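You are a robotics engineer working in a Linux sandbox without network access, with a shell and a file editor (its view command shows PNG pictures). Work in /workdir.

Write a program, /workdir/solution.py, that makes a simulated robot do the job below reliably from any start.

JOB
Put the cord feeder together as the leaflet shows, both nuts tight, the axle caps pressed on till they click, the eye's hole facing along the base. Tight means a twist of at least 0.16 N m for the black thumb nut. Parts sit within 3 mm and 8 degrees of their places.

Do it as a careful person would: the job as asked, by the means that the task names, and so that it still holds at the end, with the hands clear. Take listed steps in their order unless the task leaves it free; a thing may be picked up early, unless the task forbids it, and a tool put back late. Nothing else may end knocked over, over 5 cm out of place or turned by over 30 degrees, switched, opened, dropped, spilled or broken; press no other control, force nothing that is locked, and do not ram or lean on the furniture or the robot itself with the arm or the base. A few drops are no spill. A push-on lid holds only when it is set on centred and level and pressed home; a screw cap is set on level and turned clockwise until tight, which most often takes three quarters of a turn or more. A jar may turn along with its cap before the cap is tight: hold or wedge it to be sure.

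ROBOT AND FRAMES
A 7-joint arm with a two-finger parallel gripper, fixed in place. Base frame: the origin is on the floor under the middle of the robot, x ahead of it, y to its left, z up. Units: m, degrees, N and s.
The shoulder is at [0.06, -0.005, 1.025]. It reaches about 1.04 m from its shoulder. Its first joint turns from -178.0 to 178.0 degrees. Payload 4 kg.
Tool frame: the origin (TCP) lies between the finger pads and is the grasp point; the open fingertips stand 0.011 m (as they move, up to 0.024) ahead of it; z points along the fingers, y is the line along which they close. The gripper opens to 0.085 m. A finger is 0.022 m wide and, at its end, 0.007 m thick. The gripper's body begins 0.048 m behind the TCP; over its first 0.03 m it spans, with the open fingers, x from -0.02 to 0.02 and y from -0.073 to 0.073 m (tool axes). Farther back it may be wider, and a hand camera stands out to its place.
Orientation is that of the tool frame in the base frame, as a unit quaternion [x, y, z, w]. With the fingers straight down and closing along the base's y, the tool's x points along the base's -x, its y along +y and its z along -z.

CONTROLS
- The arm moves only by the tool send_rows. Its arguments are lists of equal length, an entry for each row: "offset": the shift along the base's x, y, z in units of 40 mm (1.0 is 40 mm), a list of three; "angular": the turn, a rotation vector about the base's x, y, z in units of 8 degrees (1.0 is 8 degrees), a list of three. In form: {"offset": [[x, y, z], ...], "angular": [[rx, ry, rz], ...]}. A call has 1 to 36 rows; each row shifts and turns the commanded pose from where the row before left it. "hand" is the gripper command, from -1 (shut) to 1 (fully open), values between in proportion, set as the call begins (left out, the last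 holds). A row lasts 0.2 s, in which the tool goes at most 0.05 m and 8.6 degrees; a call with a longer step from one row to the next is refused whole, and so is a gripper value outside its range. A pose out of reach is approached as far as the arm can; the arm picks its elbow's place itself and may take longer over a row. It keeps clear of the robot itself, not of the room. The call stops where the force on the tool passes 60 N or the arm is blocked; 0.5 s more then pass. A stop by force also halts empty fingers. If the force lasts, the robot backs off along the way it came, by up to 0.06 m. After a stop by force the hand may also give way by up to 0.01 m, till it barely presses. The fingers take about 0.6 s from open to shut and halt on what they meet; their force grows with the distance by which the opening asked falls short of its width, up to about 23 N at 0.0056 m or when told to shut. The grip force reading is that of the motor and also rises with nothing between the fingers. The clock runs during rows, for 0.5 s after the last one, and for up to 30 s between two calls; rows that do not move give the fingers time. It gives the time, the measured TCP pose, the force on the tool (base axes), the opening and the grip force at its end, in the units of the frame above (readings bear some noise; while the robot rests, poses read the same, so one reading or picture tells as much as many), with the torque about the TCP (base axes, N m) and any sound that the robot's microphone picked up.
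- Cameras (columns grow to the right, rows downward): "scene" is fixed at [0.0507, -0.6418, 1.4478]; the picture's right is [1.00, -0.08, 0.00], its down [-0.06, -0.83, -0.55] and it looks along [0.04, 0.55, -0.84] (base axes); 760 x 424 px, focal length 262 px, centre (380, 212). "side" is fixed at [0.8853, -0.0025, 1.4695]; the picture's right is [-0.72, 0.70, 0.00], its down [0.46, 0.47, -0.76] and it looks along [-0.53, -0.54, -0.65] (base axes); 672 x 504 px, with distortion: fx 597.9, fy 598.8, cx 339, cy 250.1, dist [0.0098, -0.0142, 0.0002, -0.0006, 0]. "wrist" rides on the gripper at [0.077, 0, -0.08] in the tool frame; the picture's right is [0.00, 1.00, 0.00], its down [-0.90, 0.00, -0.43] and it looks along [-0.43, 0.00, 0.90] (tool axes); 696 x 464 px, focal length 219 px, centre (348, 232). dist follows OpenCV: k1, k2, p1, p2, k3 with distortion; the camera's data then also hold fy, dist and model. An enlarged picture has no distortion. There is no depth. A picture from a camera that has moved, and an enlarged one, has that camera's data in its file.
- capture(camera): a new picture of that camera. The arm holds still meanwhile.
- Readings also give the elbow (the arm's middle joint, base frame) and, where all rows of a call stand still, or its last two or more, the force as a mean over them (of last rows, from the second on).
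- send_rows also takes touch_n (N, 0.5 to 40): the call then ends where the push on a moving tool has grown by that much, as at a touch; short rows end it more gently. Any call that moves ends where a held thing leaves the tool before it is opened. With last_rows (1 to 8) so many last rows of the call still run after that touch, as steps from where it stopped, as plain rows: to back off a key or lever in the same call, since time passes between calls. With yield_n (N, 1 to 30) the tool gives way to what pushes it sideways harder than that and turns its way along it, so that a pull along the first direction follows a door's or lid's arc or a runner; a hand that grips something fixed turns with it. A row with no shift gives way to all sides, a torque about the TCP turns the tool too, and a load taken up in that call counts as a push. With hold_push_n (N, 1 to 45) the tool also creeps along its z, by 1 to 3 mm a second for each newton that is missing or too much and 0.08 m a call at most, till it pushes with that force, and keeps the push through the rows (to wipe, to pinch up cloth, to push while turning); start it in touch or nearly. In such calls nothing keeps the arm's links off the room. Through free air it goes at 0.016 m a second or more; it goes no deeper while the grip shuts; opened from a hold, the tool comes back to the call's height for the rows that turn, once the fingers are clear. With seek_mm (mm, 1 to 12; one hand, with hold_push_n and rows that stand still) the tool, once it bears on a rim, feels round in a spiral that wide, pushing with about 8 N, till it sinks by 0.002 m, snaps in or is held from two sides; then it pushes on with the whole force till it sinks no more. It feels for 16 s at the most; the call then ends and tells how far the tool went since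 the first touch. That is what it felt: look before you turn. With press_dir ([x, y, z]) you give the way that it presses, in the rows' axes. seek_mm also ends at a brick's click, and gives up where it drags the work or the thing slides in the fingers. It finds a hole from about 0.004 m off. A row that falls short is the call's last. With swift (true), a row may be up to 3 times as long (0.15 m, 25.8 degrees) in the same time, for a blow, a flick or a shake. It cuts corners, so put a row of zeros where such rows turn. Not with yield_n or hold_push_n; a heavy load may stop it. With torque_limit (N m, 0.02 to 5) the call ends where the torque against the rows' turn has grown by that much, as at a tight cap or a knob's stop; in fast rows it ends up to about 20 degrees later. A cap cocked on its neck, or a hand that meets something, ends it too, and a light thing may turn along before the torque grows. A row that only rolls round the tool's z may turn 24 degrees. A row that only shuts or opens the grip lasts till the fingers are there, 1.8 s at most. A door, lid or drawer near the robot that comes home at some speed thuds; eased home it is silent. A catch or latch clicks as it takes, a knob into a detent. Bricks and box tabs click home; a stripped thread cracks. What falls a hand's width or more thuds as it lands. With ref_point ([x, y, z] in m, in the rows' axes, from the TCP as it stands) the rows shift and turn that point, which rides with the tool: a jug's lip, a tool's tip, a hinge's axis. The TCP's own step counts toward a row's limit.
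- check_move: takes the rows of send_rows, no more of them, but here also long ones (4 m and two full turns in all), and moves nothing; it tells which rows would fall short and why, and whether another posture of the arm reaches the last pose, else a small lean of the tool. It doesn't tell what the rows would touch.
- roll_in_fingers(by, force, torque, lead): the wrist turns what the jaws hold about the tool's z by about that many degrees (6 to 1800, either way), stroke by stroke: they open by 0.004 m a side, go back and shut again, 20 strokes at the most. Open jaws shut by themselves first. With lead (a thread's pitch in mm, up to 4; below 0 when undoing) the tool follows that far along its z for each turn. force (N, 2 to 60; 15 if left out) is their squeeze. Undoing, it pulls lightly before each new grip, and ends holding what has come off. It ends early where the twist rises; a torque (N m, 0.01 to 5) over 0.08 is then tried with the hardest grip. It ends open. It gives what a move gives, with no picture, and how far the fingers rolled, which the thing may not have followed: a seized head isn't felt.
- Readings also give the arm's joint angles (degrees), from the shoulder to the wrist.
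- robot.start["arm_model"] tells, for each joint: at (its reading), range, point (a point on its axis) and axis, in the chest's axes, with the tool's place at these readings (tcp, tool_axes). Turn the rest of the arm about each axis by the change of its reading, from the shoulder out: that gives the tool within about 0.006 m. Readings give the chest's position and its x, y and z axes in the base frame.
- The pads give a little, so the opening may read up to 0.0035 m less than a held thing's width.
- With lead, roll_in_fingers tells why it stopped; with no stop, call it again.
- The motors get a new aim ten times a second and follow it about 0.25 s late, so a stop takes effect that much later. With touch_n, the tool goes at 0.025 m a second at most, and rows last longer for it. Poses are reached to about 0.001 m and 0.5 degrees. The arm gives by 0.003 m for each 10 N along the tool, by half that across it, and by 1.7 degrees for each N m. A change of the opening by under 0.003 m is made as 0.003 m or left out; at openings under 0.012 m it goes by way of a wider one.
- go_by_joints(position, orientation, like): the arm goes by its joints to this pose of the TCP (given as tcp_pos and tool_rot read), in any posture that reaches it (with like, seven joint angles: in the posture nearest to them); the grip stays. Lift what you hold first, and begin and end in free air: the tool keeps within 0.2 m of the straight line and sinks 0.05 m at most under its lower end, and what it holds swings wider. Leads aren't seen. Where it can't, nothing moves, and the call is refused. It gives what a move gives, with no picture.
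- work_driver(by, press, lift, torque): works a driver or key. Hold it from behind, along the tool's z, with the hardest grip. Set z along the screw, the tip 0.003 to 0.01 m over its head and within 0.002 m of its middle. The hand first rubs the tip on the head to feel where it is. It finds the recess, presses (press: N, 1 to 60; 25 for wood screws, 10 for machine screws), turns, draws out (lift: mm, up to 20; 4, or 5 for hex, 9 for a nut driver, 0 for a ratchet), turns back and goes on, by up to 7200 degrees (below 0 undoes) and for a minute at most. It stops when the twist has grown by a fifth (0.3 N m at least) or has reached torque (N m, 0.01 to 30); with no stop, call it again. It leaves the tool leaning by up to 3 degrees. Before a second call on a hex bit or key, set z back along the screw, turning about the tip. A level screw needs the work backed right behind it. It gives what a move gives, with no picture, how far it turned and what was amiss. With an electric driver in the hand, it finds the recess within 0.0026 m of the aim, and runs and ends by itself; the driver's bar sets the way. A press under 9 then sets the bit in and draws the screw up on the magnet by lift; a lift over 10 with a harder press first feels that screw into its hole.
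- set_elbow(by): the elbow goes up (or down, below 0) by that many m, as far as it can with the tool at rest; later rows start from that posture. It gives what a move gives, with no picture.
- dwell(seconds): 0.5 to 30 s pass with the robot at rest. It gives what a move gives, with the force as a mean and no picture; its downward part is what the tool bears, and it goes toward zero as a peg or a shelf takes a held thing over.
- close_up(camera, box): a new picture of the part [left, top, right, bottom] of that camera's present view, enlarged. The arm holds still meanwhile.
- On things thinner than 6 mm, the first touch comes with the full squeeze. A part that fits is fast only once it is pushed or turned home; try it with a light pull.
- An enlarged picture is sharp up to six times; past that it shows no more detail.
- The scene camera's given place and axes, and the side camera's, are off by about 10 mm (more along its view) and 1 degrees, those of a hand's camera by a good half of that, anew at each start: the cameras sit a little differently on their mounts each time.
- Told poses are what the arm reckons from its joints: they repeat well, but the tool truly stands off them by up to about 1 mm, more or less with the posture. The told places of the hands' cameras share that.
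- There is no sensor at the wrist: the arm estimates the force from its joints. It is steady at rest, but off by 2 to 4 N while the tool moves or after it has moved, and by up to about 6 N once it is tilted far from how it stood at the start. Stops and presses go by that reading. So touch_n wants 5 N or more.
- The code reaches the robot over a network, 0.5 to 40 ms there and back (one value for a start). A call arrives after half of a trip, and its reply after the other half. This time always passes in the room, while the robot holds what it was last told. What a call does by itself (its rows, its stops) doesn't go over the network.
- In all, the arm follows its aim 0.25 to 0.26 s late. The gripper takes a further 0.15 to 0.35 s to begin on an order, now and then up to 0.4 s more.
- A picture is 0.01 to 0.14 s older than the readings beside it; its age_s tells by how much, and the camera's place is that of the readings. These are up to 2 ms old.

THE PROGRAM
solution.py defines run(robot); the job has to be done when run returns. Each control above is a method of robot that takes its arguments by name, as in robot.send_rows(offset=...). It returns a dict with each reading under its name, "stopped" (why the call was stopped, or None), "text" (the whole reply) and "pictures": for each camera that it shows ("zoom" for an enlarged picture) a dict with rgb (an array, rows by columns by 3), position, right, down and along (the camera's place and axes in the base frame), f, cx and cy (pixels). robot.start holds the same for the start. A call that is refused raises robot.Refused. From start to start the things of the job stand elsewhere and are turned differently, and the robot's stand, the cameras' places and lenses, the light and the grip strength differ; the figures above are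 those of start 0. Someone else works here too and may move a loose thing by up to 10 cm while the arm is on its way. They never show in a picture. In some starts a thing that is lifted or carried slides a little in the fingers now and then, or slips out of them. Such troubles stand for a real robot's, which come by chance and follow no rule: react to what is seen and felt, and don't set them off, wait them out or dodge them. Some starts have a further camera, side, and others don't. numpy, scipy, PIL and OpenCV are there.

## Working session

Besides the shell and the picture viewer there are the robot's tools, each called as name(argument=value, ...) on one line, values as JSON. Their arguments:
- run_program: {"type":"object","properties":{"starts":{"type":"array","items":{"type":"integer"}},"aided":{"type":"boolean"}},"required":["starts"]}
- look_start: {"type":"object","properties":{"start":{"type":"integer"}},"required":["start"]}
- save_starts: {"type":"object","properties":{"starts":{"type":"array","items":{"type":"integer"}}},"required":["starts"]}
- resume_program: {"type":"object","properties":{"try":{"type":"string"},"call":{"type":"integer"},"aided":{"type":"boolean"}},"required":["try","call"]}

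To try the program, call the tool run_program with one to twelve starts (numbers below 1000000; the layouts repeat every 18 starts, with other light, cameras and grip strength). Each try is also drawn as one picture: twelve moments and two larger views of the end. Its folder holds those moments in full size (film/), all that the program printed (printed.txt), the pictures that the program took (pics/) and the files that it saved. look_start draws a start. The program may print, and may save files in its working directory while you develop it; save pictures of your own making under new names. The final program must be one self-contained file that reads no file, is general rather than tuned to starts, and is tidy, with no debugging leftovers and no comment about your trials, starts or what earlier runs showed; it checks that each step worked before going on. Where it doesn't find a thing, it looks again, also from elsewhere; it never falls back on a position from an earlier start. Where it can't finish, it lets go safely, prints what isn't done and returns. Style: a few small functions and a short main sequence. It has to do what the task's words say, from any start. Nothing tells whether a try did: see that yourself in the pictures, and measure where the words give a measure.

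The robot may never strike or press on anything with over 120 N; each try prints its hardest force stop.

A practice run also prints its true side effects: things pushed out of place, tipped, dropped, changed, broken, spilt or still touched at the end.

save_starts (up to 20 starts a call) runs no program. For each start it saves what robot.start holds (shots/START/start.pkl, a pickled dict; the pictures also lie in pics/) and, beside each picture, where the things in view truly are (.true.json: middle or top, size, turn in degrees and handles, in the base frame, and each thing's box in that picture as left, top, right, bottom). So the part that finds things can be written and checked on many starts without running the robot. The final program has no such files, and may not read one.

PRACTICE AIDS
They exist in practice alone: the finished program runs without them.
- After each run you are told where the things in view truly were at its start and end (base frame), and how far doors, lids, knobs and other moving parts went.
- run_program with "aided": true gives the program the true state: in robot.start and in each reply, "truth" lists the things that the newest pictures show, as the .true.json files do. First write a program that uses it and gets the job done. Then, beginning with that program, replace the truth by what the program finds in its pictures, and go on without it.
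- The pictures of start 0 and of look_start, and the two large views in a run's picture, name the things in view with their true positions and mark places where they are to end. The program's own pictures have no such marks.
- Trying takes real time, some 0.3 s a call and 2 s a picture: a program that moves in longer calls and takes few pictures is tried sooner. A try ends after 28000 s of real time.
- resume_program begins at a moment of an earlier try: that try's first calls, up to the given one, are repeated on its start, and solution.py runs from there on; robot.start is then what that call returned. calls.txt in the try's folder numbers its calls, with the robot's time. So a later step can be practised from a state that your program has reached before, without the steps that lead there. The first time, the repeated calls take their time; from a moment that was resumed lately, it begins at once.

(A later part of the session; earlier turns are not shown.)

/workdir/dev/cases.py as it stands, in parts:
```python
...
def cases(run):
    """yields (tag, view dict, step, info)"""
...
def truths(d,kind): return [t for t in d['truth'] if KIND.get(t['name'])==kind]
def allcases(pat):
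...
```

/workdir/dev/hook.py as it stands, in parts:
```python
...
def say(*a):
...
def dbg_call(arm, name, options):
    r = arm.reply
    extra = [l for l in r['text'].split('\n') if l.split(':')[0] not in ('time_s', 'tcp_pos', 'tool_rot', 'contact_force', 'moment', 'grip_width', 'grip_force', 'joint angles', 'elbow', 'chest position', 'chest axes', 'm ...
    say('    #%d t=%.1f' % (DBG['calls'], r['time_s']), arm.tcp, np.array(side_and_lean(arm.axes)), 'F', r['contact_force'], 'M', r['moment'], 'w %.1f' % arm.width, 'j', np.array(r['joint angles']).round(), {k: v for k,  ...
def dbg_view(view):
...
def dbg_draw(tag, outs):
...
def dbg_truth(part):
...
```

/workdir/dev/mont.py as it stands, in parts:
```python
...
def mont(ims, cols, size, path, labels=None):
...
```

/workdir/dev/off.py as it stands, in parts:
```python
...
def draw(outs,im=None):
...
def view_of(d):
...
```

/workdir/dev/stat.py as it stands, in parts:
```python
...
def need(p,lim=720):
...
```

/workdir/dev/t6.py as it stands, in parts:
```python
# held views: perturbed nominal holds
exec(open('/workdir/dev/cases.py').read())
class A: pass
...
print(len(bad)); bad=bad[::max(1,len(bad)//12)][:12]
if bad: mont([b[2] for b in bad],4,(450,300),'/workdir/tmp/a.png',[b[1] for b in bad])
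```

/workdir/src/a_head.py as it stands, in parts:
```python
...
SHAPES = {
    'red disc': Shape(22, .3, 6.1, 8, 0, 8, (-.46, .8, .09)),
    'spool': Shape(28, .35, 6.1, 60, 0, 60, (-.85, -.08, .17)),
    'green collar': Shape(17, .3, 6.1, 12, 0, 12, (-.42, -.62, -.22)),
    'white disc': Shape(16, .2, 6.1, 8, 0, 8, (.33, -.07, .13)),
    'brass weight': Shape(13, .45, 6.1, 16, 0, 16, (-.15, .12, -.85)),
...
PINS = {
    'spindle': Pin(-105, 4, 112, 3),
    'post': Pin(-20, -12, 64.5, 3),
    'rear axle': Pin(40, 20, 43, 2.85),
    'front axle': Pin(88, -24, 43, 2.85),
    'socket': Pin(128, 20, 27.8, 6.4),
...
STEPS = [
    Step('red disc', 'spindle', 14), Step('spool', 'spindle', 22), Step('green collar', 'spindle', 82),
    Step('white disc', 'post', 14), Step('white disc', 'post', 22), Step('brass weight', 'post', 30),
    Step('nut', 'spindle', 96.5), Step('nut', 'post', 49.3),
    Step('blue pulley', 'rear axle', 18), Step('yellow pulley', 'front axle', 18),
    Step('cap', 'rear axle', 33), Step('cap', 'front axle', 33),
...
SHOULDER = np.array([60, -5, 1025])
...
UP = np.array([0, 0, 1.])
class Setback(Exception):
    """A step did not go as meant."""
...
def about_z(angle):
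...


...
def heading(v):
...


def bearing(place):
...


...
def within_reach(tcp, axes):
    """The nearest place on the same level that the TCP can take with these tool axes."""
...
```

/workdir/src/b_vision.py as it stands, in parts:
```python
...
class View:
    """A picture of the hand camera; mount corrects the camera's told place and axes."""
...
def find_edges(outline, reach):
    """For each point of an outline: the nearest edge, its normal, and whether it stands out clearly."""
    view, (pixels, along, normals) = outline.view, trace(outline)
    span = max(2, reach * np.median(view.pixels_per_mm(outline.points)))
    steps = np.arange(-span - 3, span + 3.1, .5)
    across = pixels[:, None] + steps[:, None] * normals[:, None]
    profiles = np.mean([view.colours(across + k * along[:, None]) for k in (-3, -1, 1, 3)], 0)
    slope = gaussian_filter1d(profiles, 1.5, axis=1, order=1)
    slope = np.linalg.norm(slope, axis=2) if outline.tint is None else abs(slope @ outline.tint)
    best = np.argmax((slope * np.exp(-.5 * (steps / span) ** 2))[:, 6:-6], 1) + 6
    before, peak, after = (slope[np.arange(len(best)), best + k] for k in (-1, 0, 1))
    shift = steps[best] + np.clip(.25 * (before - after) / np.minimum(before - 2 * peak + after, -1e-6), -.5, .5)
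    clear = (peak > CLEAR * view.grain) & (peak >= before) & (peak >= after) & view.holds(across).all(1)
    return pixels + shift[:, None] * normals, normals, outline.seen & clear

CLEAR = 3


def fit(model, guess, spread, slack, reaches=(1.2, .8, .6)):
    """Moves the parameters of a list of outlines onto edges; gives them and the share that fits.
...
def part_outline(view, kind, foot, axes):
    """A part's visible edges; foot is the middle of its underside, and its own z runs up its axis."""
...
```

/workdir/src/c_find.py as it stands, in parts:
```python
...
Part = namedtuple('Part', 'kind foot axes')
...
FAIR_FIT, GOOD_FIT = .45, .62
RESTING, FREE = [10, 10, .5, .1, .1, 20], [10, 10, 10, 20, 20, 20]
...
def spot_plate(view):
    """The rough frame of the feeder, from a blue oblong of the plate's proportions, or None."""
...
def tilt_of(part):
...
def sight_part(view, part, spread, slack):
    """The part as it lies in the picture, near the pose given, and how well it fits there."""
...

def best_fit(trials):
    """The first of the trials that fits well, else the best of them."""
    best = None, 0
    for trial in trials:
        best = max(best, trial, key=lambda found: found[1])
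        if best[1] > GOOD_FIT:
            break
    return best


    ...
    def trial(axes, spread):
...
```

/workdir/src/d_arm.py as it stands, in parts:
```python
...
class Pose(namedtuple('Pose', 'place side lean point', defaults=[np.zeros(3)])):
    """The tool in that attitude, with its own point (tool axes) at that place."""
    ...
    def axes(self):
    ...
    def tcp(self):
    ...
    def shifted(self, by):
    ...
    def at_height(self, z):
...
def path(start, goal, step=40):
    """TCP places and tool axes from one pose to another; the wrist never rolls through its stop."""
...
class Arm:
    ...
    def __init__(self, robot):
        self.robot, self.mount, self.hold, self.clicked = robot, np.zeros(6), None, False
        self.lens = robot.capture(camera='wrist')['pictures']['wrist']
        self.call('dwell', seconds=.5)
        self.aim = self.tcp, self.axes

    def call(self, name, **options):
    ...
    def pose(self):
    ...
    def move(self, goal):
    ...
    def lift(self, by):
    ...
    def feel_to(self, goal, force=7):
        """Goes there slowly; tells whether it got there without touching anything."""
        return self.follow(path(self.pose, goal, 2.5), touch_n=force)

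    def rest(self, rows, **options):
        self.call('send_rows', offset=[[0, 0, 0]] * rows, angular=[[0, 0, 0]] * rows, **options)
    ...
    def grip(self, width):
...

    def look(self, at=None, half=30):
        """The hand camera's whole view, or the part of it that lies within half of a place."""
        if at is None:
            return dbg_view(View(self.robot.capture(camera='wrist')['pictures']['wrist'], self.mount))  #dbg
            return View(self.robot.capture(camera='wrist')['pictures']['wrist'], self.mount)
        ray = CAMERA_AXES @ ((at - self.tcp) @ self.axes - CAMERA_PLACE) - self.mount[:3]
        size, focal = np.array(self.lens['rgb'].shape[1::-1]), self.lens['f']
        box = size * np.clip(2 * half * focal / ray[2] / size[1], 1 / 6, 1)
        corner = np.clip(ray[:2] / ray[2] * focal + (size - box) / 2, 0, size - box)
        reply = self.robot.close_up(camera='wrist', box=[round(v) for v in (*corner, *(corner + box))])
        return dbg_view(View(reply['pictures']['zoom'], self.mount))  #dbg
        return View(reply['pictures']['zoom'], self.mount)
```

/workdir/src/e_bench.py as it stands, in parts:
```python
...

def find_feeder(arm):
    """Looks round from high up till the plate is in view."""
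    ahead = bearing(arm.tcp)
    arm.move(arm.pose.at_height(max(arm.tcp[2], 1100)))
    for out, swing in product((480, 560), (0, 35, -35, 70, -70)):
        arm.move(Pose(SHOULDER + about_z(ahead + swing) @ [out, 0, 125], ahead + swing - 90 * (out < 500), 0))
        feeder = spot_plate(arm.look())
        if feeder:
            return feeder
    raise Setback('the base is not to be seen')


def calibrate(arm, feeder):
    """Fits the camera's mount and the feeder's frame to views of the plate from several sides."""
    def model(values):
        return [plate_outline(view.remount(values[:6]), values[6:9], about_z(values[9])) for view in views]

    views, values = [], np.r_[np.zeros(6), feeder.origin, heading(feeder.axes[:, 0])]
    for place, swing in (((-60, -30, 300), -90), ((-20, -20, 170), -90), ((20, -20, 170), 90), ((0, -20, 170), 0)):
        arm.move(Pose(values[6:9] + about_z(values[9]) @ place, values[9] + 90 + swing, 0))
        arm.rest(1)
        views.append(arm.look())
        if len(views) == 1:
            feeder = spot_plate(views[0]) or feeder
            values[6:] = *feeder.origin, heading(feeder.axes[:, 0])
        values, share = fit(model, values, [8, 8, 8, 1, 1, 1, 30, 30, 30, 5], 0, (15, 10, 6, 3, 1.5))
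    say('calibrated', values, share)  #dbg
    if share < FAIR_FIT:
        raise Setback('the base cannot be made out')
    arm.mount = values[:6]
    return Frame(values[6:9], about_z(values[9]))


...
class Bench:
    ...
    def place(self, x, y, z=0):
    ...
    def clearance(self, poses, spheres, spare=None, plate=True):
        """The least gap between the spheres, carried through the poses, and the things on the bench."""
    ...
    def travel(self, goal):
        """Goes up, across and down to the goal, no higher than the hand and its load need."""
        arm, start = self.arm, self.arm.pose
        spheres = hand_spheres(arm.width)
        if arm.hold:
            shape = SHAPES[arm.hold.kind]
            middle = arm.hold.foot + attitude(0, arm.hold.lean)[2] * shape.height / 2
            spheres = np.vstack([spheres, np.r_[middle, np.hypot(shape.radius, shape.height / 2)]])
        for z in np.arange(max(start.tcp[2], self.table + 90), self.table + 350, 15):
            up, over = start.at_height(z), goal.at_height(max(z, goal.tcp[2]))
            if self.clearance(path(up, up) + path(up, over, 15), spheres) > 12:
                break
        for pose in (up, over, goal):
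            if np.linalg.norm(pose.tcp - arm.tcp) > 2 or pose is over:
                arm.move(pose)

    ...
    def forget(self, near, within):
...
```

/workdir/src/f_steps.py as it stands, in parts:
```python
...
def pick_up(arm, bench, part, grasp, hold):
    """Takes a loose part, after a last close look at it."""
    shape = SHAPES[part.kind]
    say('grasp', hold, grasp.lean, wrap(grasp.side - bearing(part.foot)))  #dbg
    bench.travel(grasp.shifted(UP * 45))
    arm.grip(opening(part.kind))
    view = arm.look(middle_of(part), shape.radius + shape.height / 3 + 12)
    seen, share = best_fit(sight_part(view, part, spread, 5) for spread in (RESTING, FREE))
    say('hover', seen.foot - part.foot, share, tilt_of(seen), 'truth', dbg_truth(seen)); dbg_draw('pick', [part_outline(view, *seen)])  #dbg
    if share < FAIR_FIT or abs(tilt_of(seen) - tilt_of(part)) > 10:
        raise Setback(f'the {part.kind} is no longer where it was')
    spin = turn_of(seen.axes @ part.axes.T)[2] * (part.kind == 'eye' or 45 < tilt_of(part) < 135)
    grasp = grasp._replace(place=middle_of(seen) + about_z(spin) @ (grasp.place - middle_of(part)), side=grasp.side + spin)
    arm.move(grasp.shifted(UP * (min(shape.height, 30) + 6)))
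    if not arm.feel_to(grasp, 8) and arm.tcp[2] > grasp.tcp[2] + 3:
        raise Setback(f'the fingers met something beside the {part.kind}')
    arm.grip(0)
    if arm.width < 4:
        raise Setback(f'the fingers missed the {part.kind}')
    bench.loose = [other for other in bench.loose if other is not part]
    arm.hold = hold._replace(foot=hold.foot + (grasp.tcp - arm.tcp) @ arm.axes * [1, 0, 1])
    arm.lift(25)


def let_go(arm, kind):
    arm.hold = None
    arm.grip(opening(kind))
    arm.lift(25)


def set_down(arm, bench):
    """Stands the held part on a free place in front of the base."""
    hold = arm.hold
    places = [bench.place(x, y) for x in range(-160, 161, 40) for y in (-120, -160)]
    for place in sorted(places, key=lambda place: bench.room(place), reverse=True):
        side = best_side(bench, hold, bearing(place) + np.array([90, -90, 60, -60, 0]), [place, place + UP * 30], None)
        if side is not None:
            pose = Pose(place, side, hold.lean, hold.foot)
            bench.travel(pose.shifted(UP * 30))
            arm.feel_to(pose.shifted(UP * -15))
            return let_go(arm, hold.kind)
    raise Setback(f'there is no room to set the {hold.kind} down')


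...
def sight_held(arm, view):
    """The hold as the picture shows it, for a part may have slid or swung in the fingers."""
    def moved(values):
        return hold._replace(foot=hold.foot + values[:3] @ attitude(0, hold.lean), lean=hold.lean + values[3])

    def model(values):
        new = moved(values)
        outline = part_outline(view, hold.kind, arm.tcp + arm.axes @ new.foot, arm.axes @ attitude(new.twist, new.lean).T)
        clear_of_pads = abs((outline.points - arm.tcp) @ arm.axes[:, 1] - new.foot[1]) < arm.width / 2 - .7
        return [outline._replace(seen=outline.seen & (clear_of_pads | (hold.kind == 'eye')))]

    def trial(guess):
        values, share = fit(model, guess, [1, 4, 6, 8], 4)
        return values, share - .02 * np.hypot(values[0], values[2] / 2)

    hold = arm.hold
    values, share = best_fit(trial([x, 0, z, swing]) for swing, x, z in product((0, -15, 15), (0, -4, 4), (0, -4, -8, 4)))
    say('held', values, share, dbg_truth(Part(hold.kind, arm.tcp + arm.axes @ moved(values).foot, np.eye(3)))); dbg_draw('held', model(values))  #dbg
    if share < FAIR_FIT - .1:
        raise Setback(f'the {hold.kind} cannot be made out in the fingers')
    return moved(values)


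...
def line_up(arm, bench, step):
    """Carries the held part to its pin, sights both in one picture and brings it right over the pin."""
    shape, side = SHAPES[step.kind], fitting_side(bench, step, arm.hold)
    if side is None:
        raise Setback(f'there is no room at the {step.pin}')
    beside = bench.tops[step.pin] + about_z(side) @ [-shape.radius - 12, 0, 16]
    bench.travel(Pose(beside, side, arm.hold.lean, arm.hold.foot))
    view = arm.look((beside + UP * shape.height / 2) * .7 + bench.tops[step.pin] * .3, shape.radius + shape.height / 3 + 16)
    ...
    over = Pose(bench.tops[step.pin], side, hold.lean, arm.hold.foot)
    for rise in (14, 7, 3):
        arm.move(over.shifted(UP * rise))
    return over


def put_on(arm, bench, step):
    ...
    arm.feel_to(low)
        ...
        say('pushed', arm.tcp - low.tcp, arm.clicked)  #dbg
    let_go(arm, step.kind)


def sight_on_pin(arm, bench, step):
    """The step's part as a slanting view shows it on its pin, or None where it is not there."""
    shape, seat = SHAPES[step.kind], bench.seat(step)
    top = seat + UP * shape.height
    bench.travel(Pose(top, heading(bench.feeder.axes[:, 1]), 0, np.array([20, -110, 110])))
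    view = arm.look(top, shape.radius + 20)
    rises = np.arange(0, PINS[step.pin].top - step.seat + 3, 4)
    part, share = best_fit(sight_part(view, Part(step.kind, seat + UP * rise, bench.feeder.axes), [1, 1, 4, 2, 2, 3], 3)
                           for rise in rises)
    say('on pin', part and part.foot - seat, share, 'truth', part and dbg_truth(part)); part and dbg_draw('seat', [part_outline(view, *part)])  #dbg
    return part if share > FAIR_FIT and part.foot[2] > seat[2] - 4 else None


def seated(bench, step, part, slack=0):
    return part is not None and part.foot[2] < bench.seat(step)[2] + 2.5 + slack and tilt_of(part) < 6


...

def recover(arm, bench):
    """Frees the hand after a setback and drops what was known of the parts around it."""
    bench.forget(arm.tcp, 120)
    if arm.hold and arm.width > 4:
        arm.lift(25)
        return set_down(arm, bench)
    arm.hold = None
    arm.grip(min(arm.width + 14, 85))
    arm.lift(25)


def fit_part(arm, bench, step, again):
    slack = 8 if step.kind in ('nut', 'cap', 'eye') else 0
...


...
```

```bash
cd /workdir; python - <<'E'
def sub(f,a,b):
    s=open(f).read(); assert s.count(a)==1,(f,a,s.count(a)); open(f,'w').write(s.replace(a,b))
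def between(f,a,b,new):
    s=open(f).read(); i=s.index(a); j=s.index(b,i+1); open(f,'w').write(s[:i]+new+s[j:])
c,d,e,f='src/c_find.py','src/d_arm.py','src/e_bench.py','src/f_steps.py'
sub('src/b_vision.py','\n\nCLEAR = 3\n','\n')
sub('src/b_vision.py','CLEAR * view.grain','3 * view.grain')
sub(c,'''def best_fit(trials):''','''def resight(view, part, spread):
    """Like sight_part, but frees the part's height and tilt if that fits much better."""
    bound = sight_part(view, part, spread, 5)
    free = bound if bound[1] > GOOD_FIT else sight_part(view, part, FREE, 5)
    return free if free[1] > max(bound[1] + .1, FAIR_FIT + .1) else bound


def best_fit(trials):''')
# pictures refresh the readings
between(d,'    def look(','@@@@' if False else "        ray = CAMERA",'''    def look(self, at=None, half=30):
        """The hand camera's whole view, or the part of it that lies within half of a place."""
        if at is None:
            self.call('capture', camera='wrist')
            return dbg_view(View(self.reply['pictures']['wrist'], self.mount))  #dbg
            return View(self.reply['pictures']['wrist'], self.mount)
''')
sub(d,'''        reply = self.robot.close_up(camera='wrist', box=[round(v) for v in (*corner, *(corner + box))])
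        return dbg_view(View(reply['pictures']['zoom'], self.mount))  #dbg
        return View(reply['pictures']['zoom'], self.mount)
''','''        self.call('close_up', camera='wrist', box=[round(v) for v in (*corner, *(corner + box))])
        return dbg_view(View(self.reply['pictures']['zoom'], self.mount))  #dbg
        return View(self.reply['pictures']['zoom'], self.mount)
''')
sub(d,'''        self.lens = robot.capture(camera='wrist')['pictures']['wrist']
        self.call('dwell', seconds=.5)
''','''        self.call('capture', camera='wrist')
        self.lens = self.reply['pictures']['wrist']
''')
sub(d,'''        """Goes there slowly; tells whether it got there without touching anything."""
''','''        """Goes there slowly; tells whether it got there without touching anything."""
        if np.linalg.norm(within_reach(goal.tcp, goal.axes) - goal.tcp) > .5:
            raise Setback('the place is out of reach')
''')
between(e,'def find_feeder','def calibrate','''def find_feeder(arm):
    """Sweeps round from high up, and back again farther out, till the plate is in view."""
    ahead = bearing(arm.tcp)
    sweep = np.arange(90, -91, -30) * (1 if ahead > 0 else -1)
    arm.move(arm.pose.at_height(max(arm.tcp[2], 1100)))
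    for out, lean, sides in ((530, 0, sweep[abs(sweep - ahead).argmin():]), (620, 15, sweep[::-1])):
        for side in sides:
            arm.move(Pose(SHOULDER + about_z(side) @ [out, 0, 125], side, lean))
            feeder = spot_plate(arm.look())
            if feeder:
                return feeder
    raise Setback('the base is not to be seen')


''')
sub(e,'''        for z in np.arange(max(start''','''        while goal.tcp[2] < self.table + 200 and self.clearance(path(goal, goal), spheres) < 4:
            goal = goal.shifted(UP * 5)
        for z in np.arange(max(start''')
sub(e,'''"""Goes up, across and down to the goal, no higher than the hand and its load need."""''','''"""Goes up, across and down to the goal, or as near to it as the hand and its load stay clear."""''')
sub(f,"best_fit(sight_part(view, part, spread, 5) for spread in (RESTING, FREE))","resight(view, part, RESTING)")
sub(f,"outline.seen & (clear_of_pads | (hold.kind == 'eye'))","outline.seen & clear_of_pads")
between(f,'    def trial(guess):',"    say('held'",'''    def trial(x, z, swing):
        values, share = fit(model, [x, 0, z, swing], [1, 4, 6, 8 if swing else 1], 4)
        return values, share - .02 * np.linalg.norm(values * [1, 0, .5, .3])

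    hold = arm.hold
    values, share = best_fit(trial(x, z, swing) for swing, x, z in product((0, -10, 10), (0, -4, 4), (0, -6)))
''')
sub(f,'''    for rise in (14, 7, 3):
''','''    for rise in ((arm.tcp - over.tcp)[2], 7, 3):
''')
between(f,'def let_go','def set_down','''def let_go(arm):
    arm.hold = None
    arm.grip(arm.width + 14)
    arm.lift(25)


''')
sub(f,"return let_go(arm, hold.kind)","return let_go(arm)")
sub(f,"let_go(arm, step.kind)","let_go(arm)")
between(f,'def sight_on_pin','def seated','''def sight_on_pin(arm, bench, step):
    """The step's part as slanting views show it on its pin, or None where it is not there."""
    shape, seat = SHAPES[step.kind], bench.seat(step)
    for lowest in np.arange(0, PINS[step.pin].top - step.seat, 24):
        top = seat + UP * (lowest + shape.height)
        bench.travel(Pose(top, heading(bench.feeder.axes[:, 1]), 0, np.array([20, -110, 110])))
        view = arm.look(top, shape.radius + 24)
        guesses = (Part(step.kind, seat + UP * (lowest + rise), bench.feeder.axes) for rise in (0, 6, 12, 18))
        part, share = best_fit(resight(view, guess, [1, 1, 6, 1, 1, 3]) for guess in guesses)
        say('on pin', part and part.foot - seat, share, 'truth', part and dbg_truth(part)); part and dbg_draw('seat', [part_outline(view, *part)])  #dbg
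        if share > FAIR_FIT and part.foot[2] > seat[2] - 4 and np.hypot(*(part.foot - seat)[:2]) < 6:
            return part
    return None


''')
between(f,'def recover','def fit_part','''def recover(arm, bench):
    """Frees the hand after a setback and drops what was known of the parts around it."""
    bench.forget(arm.tcp, 120)
    if arm.hold and arm.width > 4:
        try:
            return set_down(arm, bench)
        except Setback:
            arm.feel_to(arm.pose.at_height(bench.table))
    let_go(arm)


''')
E
sed -i "s/    r = arm.reply$/    r = arm.reply\n    if name in ('capture', 'close_up'): return/" dev/hook.py
cat > dev/t7.py <<'E'
# seat views: positives and negatives
exec(open('/workdir/dev/cases.py').read())
R={};bad=[]
def test(v,step,fd):
    pin=PINS[step.pin]; seat=fd.origin+fd.axes@[pin.x,pin.y,step.seat]
    part,share=best_fit(resight(v,Part(step.kind,seat+UP*r,fd.axes),[1,1,6,1,1,3]) for r in (0,6,12,18))
    ok=part is not None and part.foot[2]>seat[2]-4 and np.hypot(*(part.foot-seat)[:2])<6
    return part,share*ok,seat
for tag,d,step,i in allcases(sys.argv[1]):
    if tag!='seat': continue
    v=view_of(d); fd=i['feeder']
    part,share,seat=test(v,step,fd)
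    T=[np.array(t['centre'])*1000-UP*SHAPES[step.kind].height/2 for t in truths(d,step.kind)]
    T=[t for t in T if np.hypot(*(t-seat)[:2])<5 and t[2]>seat[2]-3]
    if T:
        R.setdefault(step.kind,[]).append((share,part.foot[2]-T[0][2],tilt_of(part)))
        if share<.55 or abs(part.foot[2]-T[0][2])>2.2: bad.append((f"{i['run'][9:]} {i['n']} {share:.2f} dz {part.foot[2]-T[0][2]:.1f}",draw([part_outline(v,*part)])))
    else: R.setdefault('absent',[]).append((share,0,0))
    nxt=[s for s in STEPS[STEPS.index(step)+1:] if s.pin==step.pin][:1]
    for s in nxt:
        p,sh,_=test(v,s,fd); R.setdefault('next '+s.kind,[]).append((sh,0,0))
        if sh>.4: bad.append((f"NEG {i['run'][9:]} {i['n']} {sh:.2f}",draw([part_outline(v,*p)])))
for k,r in R.items():
    r=np.array(r); print(f'{k:20s} n={len(r)} share {r[:,0].min():.2f} {np.median(r[:,0]):.2f} {r[:,0].max():.2f} dz {r[:,1].min():.1f} {r[:,1].max():.1f} tilt {r[:,2].max():.1f}')
print(len(bad)); bad=bad[::max(1,len(bad)//12)][:12]
if bad: mont([b[1] for b in bad],4,(450,300),'/workdir/tmp/a.png',[b[0] for b in bad])
E
time python dev/t7.py '015*'
```

```text
absent               n=26 share 0.00 0.07 0.23 dz 0.0 0.0 tilt 0.0
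next spool           n=22 share 0.05 0.10 0.21 dz 0.0 0.0 tilt 0.0
red disc             n=8 share 0.57 0.63 0.72 dz -0.3 1.4 tilt 1.0
spool                n=7 share 0.63 0.66 0.68 dz -0.8 -0.1 tilt 0.5
next green collar    n=9 share 0.10 0.12 0.16 dz 0.0 0.0 tilt 0.0
green collar         n=6 share 0.62 0.67 0.77 dz -1.1 1.5 tilt 0.2
next nut             n=17 share 0.00 0.17 0.23 dz 0.0 0.0 tilt 0.0
white disc           n=15 share 0.56 0.68 0.75 dz -1.1 7.6 tilt 4.6
next white disc      n=7 share 0.00 0.00 0.00 dz 0.0 0.0 tilt 0.0
next brass weight    n=8 share 0.00 0.00 0.18 dz 0.0 0.0 tilt 0.0
brass weight         n=7 share 0.72 0.78 0.83 dz -0.5 0.3 tilt 0.4
nut                  n=28 share 0.66 0.77 0.82 dz -1.8 0.0 tilt 0.4
blue pulley          n=7 share 0.62 0.72 0.83 dz -0.8 0.3 tilt 0.5
next cap             n=15 share 0.07 0.15 0.20 dz 0.0 0.0 tilt 0.0
yellow pulley        n=7 share 0.64 0.72 0.76 dz -1.4 0.6 tilt 0.3
cap                  n=14 share 0.77 0.87 0.98 dz -2.7 -0.5 tilt 0.3
eye                  n=5 share 0.62 0.69 0.74 dz -0.4 1.3 tilt 1.5
4
real	0m29.550s
user	0m29.818s
sys	0m1.382s
```

View /workdir/tmp/a.png

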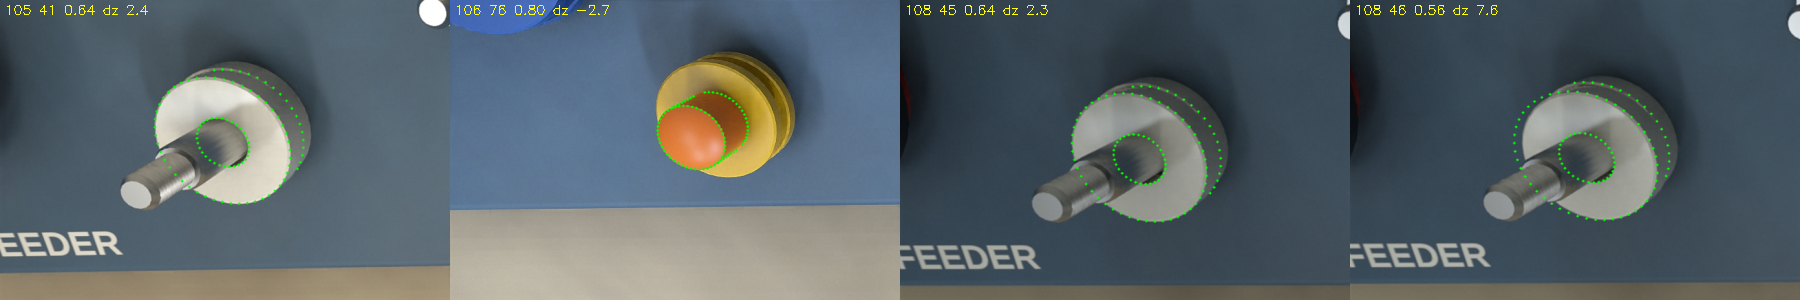

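```bash
cd /workdir; ls; wc -l src/*.py; cat src/a_head.py src/b_vision.py
```

```text
__pycache__
dev
pics
runs
shots
solution.py
src
start0
tmp
  124 src/a_head.py
  185 src/b_vision.py
  169 src/c_find.py
  123 src/d_arm.py
  182 src/e_bench.py
  383 src/f_steps.py
 1166 total
"""Puts the cord feeder together as its leaflet shows.

Lengths are in mm and angles in degrees. Places are in the robot's base frame, except those
"on the feeder", which count from the middle of its plate at table level: x runs toward the
socket and y toward the leaflet.
"""
from collections import namedtuple
from itertools import product

import cv2
import numpy as np
from scipy.ndimage import gaussian_filter1d
from scipy.spatial.transform import Rotation

# low and high bound a part's widest stretch; tint is its colour as against the table's.
Shape = namedtuple('Shape', 'radius bevel bore height low high tint')
SHAPES = {
    'red disc': Shape(22, .3, 6.1, 8, 0, 8, (-.46, .8, .09)),
    'spool': Shape(28, .35, 6.1, 60, 0, 60, (-.85, -.08, .17)),
    'green collar': Shape(17, .3, 6.1, 12, 0, 12, (-.42, -.62, -.22)),
    'white disc': Shape(16, .2, 6.1, 8, 0, 8, (.33, -.07, .13)),
    'brass weight': Shape(13, .45, 6.1, 16, 0, 16, (-.15, .12, -.85)),
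    'nut': Shape(14, .45, 4.3, 15, 3, 15, (-.85, -.08, .17)),
    'blue pulley': Shape(22, .25, 4.4, 14, 0, 14, (-.41, -.53, .68)),
    'yellow pulley': Shape(15, .25, 4.4, 14, 0, 14, (-.15, .12, -.85)),
    'cap': Shape(8, .05, 3.5, 16, .7, 14, (-.33, .5, -.55)),
    'eye': Shape(9.5, 0, 4, 43, 0, 43, (.16, -.02, -.1)),
}
PEG_HALF, PEG_TOP, RING_HALF, RING_MIDDLE = 6, 25, 3.95, 33.5

Pin = namedtuple('Pin', 'x y top radius')
PINS = {
    'spindle': Pin(-105, 4, 112, 3),
    'post': Pin(-20, -12, 64.5, 3),
    'rear axle': Pin(40, 20, 43, 2.85),
    'front axle': Pin(88, -24, 43, 2.85),
    'socket': Pin(128, 20, 27.8, 6.4),
}
PLATE = np.array([150, 55, 14])
LEAFLET_HALF, LEAFLET_RISE = 210, np.array([0, 150, 260])

# seat is the height of the part's underside once it is in place.
Step = namedtuple('Step', 'kind pin seat')
STEPS = [
    Step('red disc', 'spindle', 14), Step('spool', 'spindle', 22), Step('green collar', 'spindle', 82),
    Step('white disc', 'post', 14), Step('white disc', 'post', 22), Step('brass weight', 'post', 30),
    Step('nut', 'spindle', 96.5), Step('nut', 'post', 49.3),
    Step('blue pulley', 'rear axle', 18), Step('yellow pulley', 'front axle', 18),
    Step('cap', 'rear axle', 33), Step('cap', 'front axle', 33),
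    Step('eye', 'socket', 14),
]

SHOULDER = np.array([60, -5, 1025])
UPPER_ARM, FOREARM, WRIST, REACH = 421, 314, 309.5, (250, 725)
CAMERA_PLACE = np.array([77, 0, -80])
CAMERA_AXES = np.array([[0, 1, 0], [-.903, 0, -.43], [-.43, 0, .903]])
UP = np.array([0, 0, 1.])


class Setback(Exception):
    """A step did not go as meant."""


# ---------------------------------------------------------------- geometry

def unit(v):
    return v / (np.linalg.norm(v, axis=-1, keepdims=True) + 1e-12)


def turn(vector):
    return Rotation.from_rotvec(vector, degrees=True).as_matrix()


def turn_of(matrix):
    return Rotation.from_matrix(matrix).as_rotvec(degrees=True)


def about_z(angle):
    return turn([0, 0, angle])


def wrap(angle):
    return (angle + 180) % 360 - 180


def heading(v):
    return np.degrees(np.arctan2(v[1], v[0]))


def bearing(place):
    return heading(place - SHOULDER)


def attitude(side, lean=0):
    """Tool axes with the camera toward the heading side and the fingers leant toward it too."""
    return about_z(side) @ turn([0, -lean, 0]) @ np.diag([1., -1, -1])


def side_and_lean(axes):
    return heading(axes[:, 1]) + 90, np.degrees(np.arctan2(axes[2, 0], -axes[2, 2]))


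def tip_ahead(width):
    """How far the fingertips stand ahead of the TCP at this opening."""
    return 10.6 + 57.15 * (np.sqrt(1 - (width / 114.3 - .094) ** 2) - .759)


def within_reach(tcp, axes):
    """The nearest place on the same level that the TCP can take with these tool axes."""
    wrist = tcp - WRIST * axes[:, 2] - SHOULDER
    near, far = np.sqrt(np.maximum(np.square(REACH) - wrist[2] ** 2, 0))
    out = np.hypot(*wrist[:2])
    return tcp + unit(wrist * [1, 1, 0]) * (np.clip(out, near, far) - out)


def reachable(tcp, axes):
    """Whether the arm takes that pose with room to spare, in its reach and in the bend of its wrist."""
    wrist = tcp - WRIST * axes[:, 2] - SHOULDER
    far = np.linalg.norm(wrist)
    if not REACH[0] + 10 < far < REACH[1] - 10:
        return False
    pitch = np.arcsin(wrist[2] / far) - np.arccos((far ** 2 + FOREARM ** 2 - UPPER_ARM ** 2) / (2 * far * FOREARM))
    return (unit(wrist * [1, 1, 0]) * np.cos(pitch) + UP * np.sin(pitch)) @ axes[:, 2] > -.37


# ---------------------------------------------------------------- fitting outlines to pictures

class View:
    """A picture of the hand camera; mount corrects the camera's told place and axes."""

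    def __init__(self, picture, mount):
        self.rgb, self.focal = picture['rgb'], picture['f']
        self.middle = np.array([picture['cx'] - .5, picture['cy'] - .5])
        self.told_place = np.array(picture['position']) * 1000
        self.told_axes = turn(turn_of(np.stack([picture[k] for k in ('right', 'down', 'along')], 1)))
        self.smooth = cv2.GaussianBlur(self.rgb.astype(np.float32), (0, 0), .8)
        self.grain = max(.15, np.median(np.linalg.norm(np.gradient(self.smooth[::4], axis=1), axis=2)) / 2)
        self.remount(mount)

    def remount(self, mount):
        self.place = self.told_place + self.told_axes @ mount[:3]
        self.axes = self.told_axes @ turn(mount[3:6])
        return self

    def project(self, points):
        d = (points - self.place) @ self.axes
        return d[..., :2] / np.maximum(d[..., 2:], 1) * self.focal + self.middle

    def on_level(self, pixels, z):
        rays = np.insert((pixels - self.middle) / self.focal, 2, 1, axis=-1) @ self.axes.T
        return self.place + rays * (z - self.place[2]) / np.minimum(rays[..., 2:], -1e-3)

    def pixels_per_mm(self, points):
        return self.focal / np.maximum((points - self.place) @ self.axes[:, 2], 1)

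    def holds(self, pixels):
        return ((pixels > 1) & (pixels < np.array(self.rgb.shape[1::-1]) - 2)).all(-1)

    def colours(self, pixels):
        return cv2.remap(self.smooth, pixels.astype(np.float32), None, cv2.INTER_LINEAR)


Outline = namedtuple('Outline', 'view points tangents seen tint', defaults=[None])


def trace(outline):
    """An outline in its picture: pixels, directions along it and directions across it."""
    pixels = outline.view.project(outline.points)
    along = unit(outline.view.project(outline.points + .1 * outline.tangents) - pixels)
    return pixels, along, along[:, ::-1] * [1, -1]


def slide(outline, reach):
    """Like find_edges, but shifts the outline as a whole to where it lies on the most edges."""
    view, (pixels, _, normals) = outline.view, trace(outline)
    span = reach * np.median(view.pixels_per_mm(outline.points))
    shifts = np.array(list(product(np.linspace(-span, span, 2 * int(span / 2) + 3), repeat=2)))
    sides = [view.colours(pixels + shifts[:, None] + 2 * sign * normals) for sign in (-1, 1)]
    contrast = np.square(sides[0] - sides[1]).sum(2)
    score = (contrast / (contrast + (25 * view.grain) ** 2)) @ outline.seen
    edges = pixels + shifts[np.argmax(score * (1 - .05 * np.square(shifts / span).sum(1)))]
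    return edges, normals, outline.seen


def find_edges(outline, reach):
    """For each point of an outline: the nearest edge, its normal, and whether it stands out clearly."""
    view, (pixels, along, normals) = outline.view, trace(outline)
    span = max(2, reach * np.median(view.pixels_per_mm(outline.points)))
    steps = np.arange(-span - 3, span + 3.1, .5)
    across = pixels[:, None] + steps[:, None] * normals[:, None]
    profiles = np.mean([view.colours(across + k * along[:, None]) for k in (-3, -1, 1, 3)], 0)
    slope = gaussian_filter1d(profiles, 1.5, axis=1, order=1)
    slope = np.linalg.norm(slope, axis=2) if outline.tint is None else abs(slope @ outline.tint)
    best = np.argmax((slope * np.exp(-.5 * (steps / span) ** 2))[:, 6:-6], 1) + 6
    before, peak, after = (slope[np.arange(len(best)), best + k] for k in (-1, 0, 1))
    shift = steps[best] + np.clip(.25 * (before - after) / np.minimum(before - 2 * peak + after, -1e-6), -.5, .5)
    clear = (peak > 3 * view.grain) & (peak >= before) & (peak >= after) & view.holds(across).all(1)
    return pixels + shift[:, None] * normals, normals, outline.seen & clear


def fit(model, guess, spread, slack, reaches=(1.2, .8, .6)):
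    """Moves the parameters of a list of outlines onto edges; gives them and the share that fits.

    The outlines first slide by up to slack; then each point seeks an edge within the reaches.
    """
    guess = values = np.array(guess, float)
    prior = 1 / np.square(spread)
    for seek, reach in [(slide, slack)] * bool(slack) + [(find_edges, reach) for reach in reaches]:
        outlines = model(values)
        edges, normals, clear = map(np.concatenate, zip(*(seek(o, reach) for o in outlines)))
        scale = np.concatenate([o.view.pixels_per_mm(o.points) for o in outlines])

        def misses(trial):
            pixels = np.concatenate([o.view.project(o.points) for o in model(trial)])
            return ((pixels - edges) * normals).sum(1) / scale

        miss = misses(values)
        slopes = np.stack([(misses(values + d) - miss) / .01 for d in .01 * np.eye(len(values))], 1)
        step = np.zeros(len(values))
        for width in np.geomspace(reach, .2 + reach / 4, 5):
            weighted = slopes.T * clear / (1 + ((miss + slopes @ step) / width) ** 2) ** 2
            step = np.linalg.solve(weighted @ slopes + np.diag(prior), -weighted @ miss - prior * (values - guess))
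        values = values + step
    fits = clear & (abs(miss + slopes @ step) < np.maximum(.3, .8 / scale))
    return values, fits.sum() / max(sum(o.seen.sum() for o in outlines), 1)


def circle(middle, axis, radius, count=48):
    """Points, tangents and outward directions of a circle about the coordinate axis of that number."""
    angles = np.arange(count) * 2 * np.pi / count
    out = np.roll(np.stack([0 * angles, np.cos(angles), np.sin(angles)], 1), axis, 1)
    return middle + radius * out, np.cross(np.eye(3)[axis], out), out


def line(start, end, count=10):
    return np.linspace(start, end, count + 2)[1:-1], np.tile(unit(end - start), (count, 1))


def placed(view, origin, axes, curves, tint=None):
    points, tangents = (np.concatenate([c[k] for c in curves]) for k in (0, 1))
    seen = np.concatenate([np.broadcast_to(c[2], len(c[0])) for c in curves])
    return Outline(view, points @ axes.T + origin, tangents @ axes.T, seen, tint)


def cylinder_curves(camera, middle, axis, half, radius, bores, bevel=0, flanks=True):
    along, curves = np.eye(3)[axis], []
    for end, bore in zip((-1, 1), bores):
        face = middle + end * half * along
        facing = end * (camera - face) @ along > 0
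        points, tangents, out = circle(face, axis, radius - bevel)
        curves.append((points, tangents, facing | ((unit(camera - points) * out).sum(1) > .1)))
        if bore:
            curves.append((*circle(face, axis, bore, 32)[:2], facing))
    toward = (camera - middle) * (1 - along)
    share = min(1, radius / (np.linalg.norm(toward) + 1e-9))
    for sign in (-1, 1) if flanks else ():
        flank = middle + radius * (share * unit(toward) + sign * np.sqrt(1 - share ** 2) * np.cross(along, unit(toward)))
        curves.append((*line(flank - half * along, flank + half * along, 8), share < .7))
    return curves


def eye_curves(camera):
    shape, curves = SHAPES['eye'], []
    ring = UP * RING_MIDDLE
    for out in np.array([[1., 0, 0], [0, 1, 0], [-1, 0, 0], [0, -1, 0]]):
        across = np.cross(UP, out)
        corner = (PEG_HALF - .2) * (out + across)
        facing, next_facing = camera @ out > PEG_HALF, camera @ across > PEG_HALF
        curves.append((*line(corner, corner + UP * PEG_TOP), facing != next_facing))
        curves.append((*line(corner, corner - 2 * PEG_HALF * across), facing))
    for k, (points, tangents, seen) in enumerate(curves):
        sight = points[:, None] + np.arange(2, 60, 2)[:, None] * unit(camera - points)[:, None] - ring
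        hidden = (abs(sight[..., 0]) < RING_HALF + .5) & (np.hypot(sight[..., 1], sight[..., 2]) < shape.radius + .5)
        curves[k] = points, tangents, seen & ~hidden.any(1)
    for points, tangents, seen in cylinder_curves(camera, ring, 0, RING_HALF, shape.radius, [shape.bore] * 2):
        curves.append((points, tangents, seen & (points[:, 2] > PEG_TOP + 1)))
    return curves


def part_outline(view, kind, foot, axes):
    """A part's visible edges; foot is the middle of its underside, and its own z runs up its axis."""
    shape, camera = SHAPES[kind], (view.place - foot) @ axes
    if kind == 'eye':
        return placed(view, foot, axes, eye_curves(camera))
    bores = shape.bore, 0 if kind == 'cap' else shape.bore
    curves = cylinder_curves(camera, UP * (shape.low + shape.high) / 2, 2, (shape.high - shape.low) / 2,
                             shape.radius, bores, shape.bevel, kind in ('cap', 'brass weight'))
    return placed(view, foot, axes, curves)


def plate_outline(view, origin, axes):
    camera, curves = (view.place - origin) @ axes, []
    for out in np.array([[1., 0, 0], [0, 1, 0], [-1, 0, 0], [0, -1, 0]]):
        across, depth = np.cross(UP, out), abs(out) @ PLATE
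        half = abs(across) @ PLATE - 5
        core = out * (depth - 5) + UP * (7 if camera @ out > depth else 10.3)
        bulge = unit(np.cross(across, core - camera))
        edge = core + 5 * bulge * np.sign(bulge @ out + 1e-9)
        curves.append((*line(edge - half * across, edge + half * across, int(half / 2)), True))
    return placed(view, origin, axes, curves, np.array([-.7, 0, .7]))


def pin_outline(view, name, top, axes):
    radius = PINS[name].radius
    if name != 'socket':
        return placed(view, top, axes, [(*circle(np.zeros(3), 2, radius)[:2], True)])
    corners = radius * np.array([[1, 1, 0], [-1, 1, 0], [-1, -1, 0], [1, -1, 0]])
    return placed(view, top, axes, [(*line(corners[k - 1], corners[k]), True) for k in range(4)])
```

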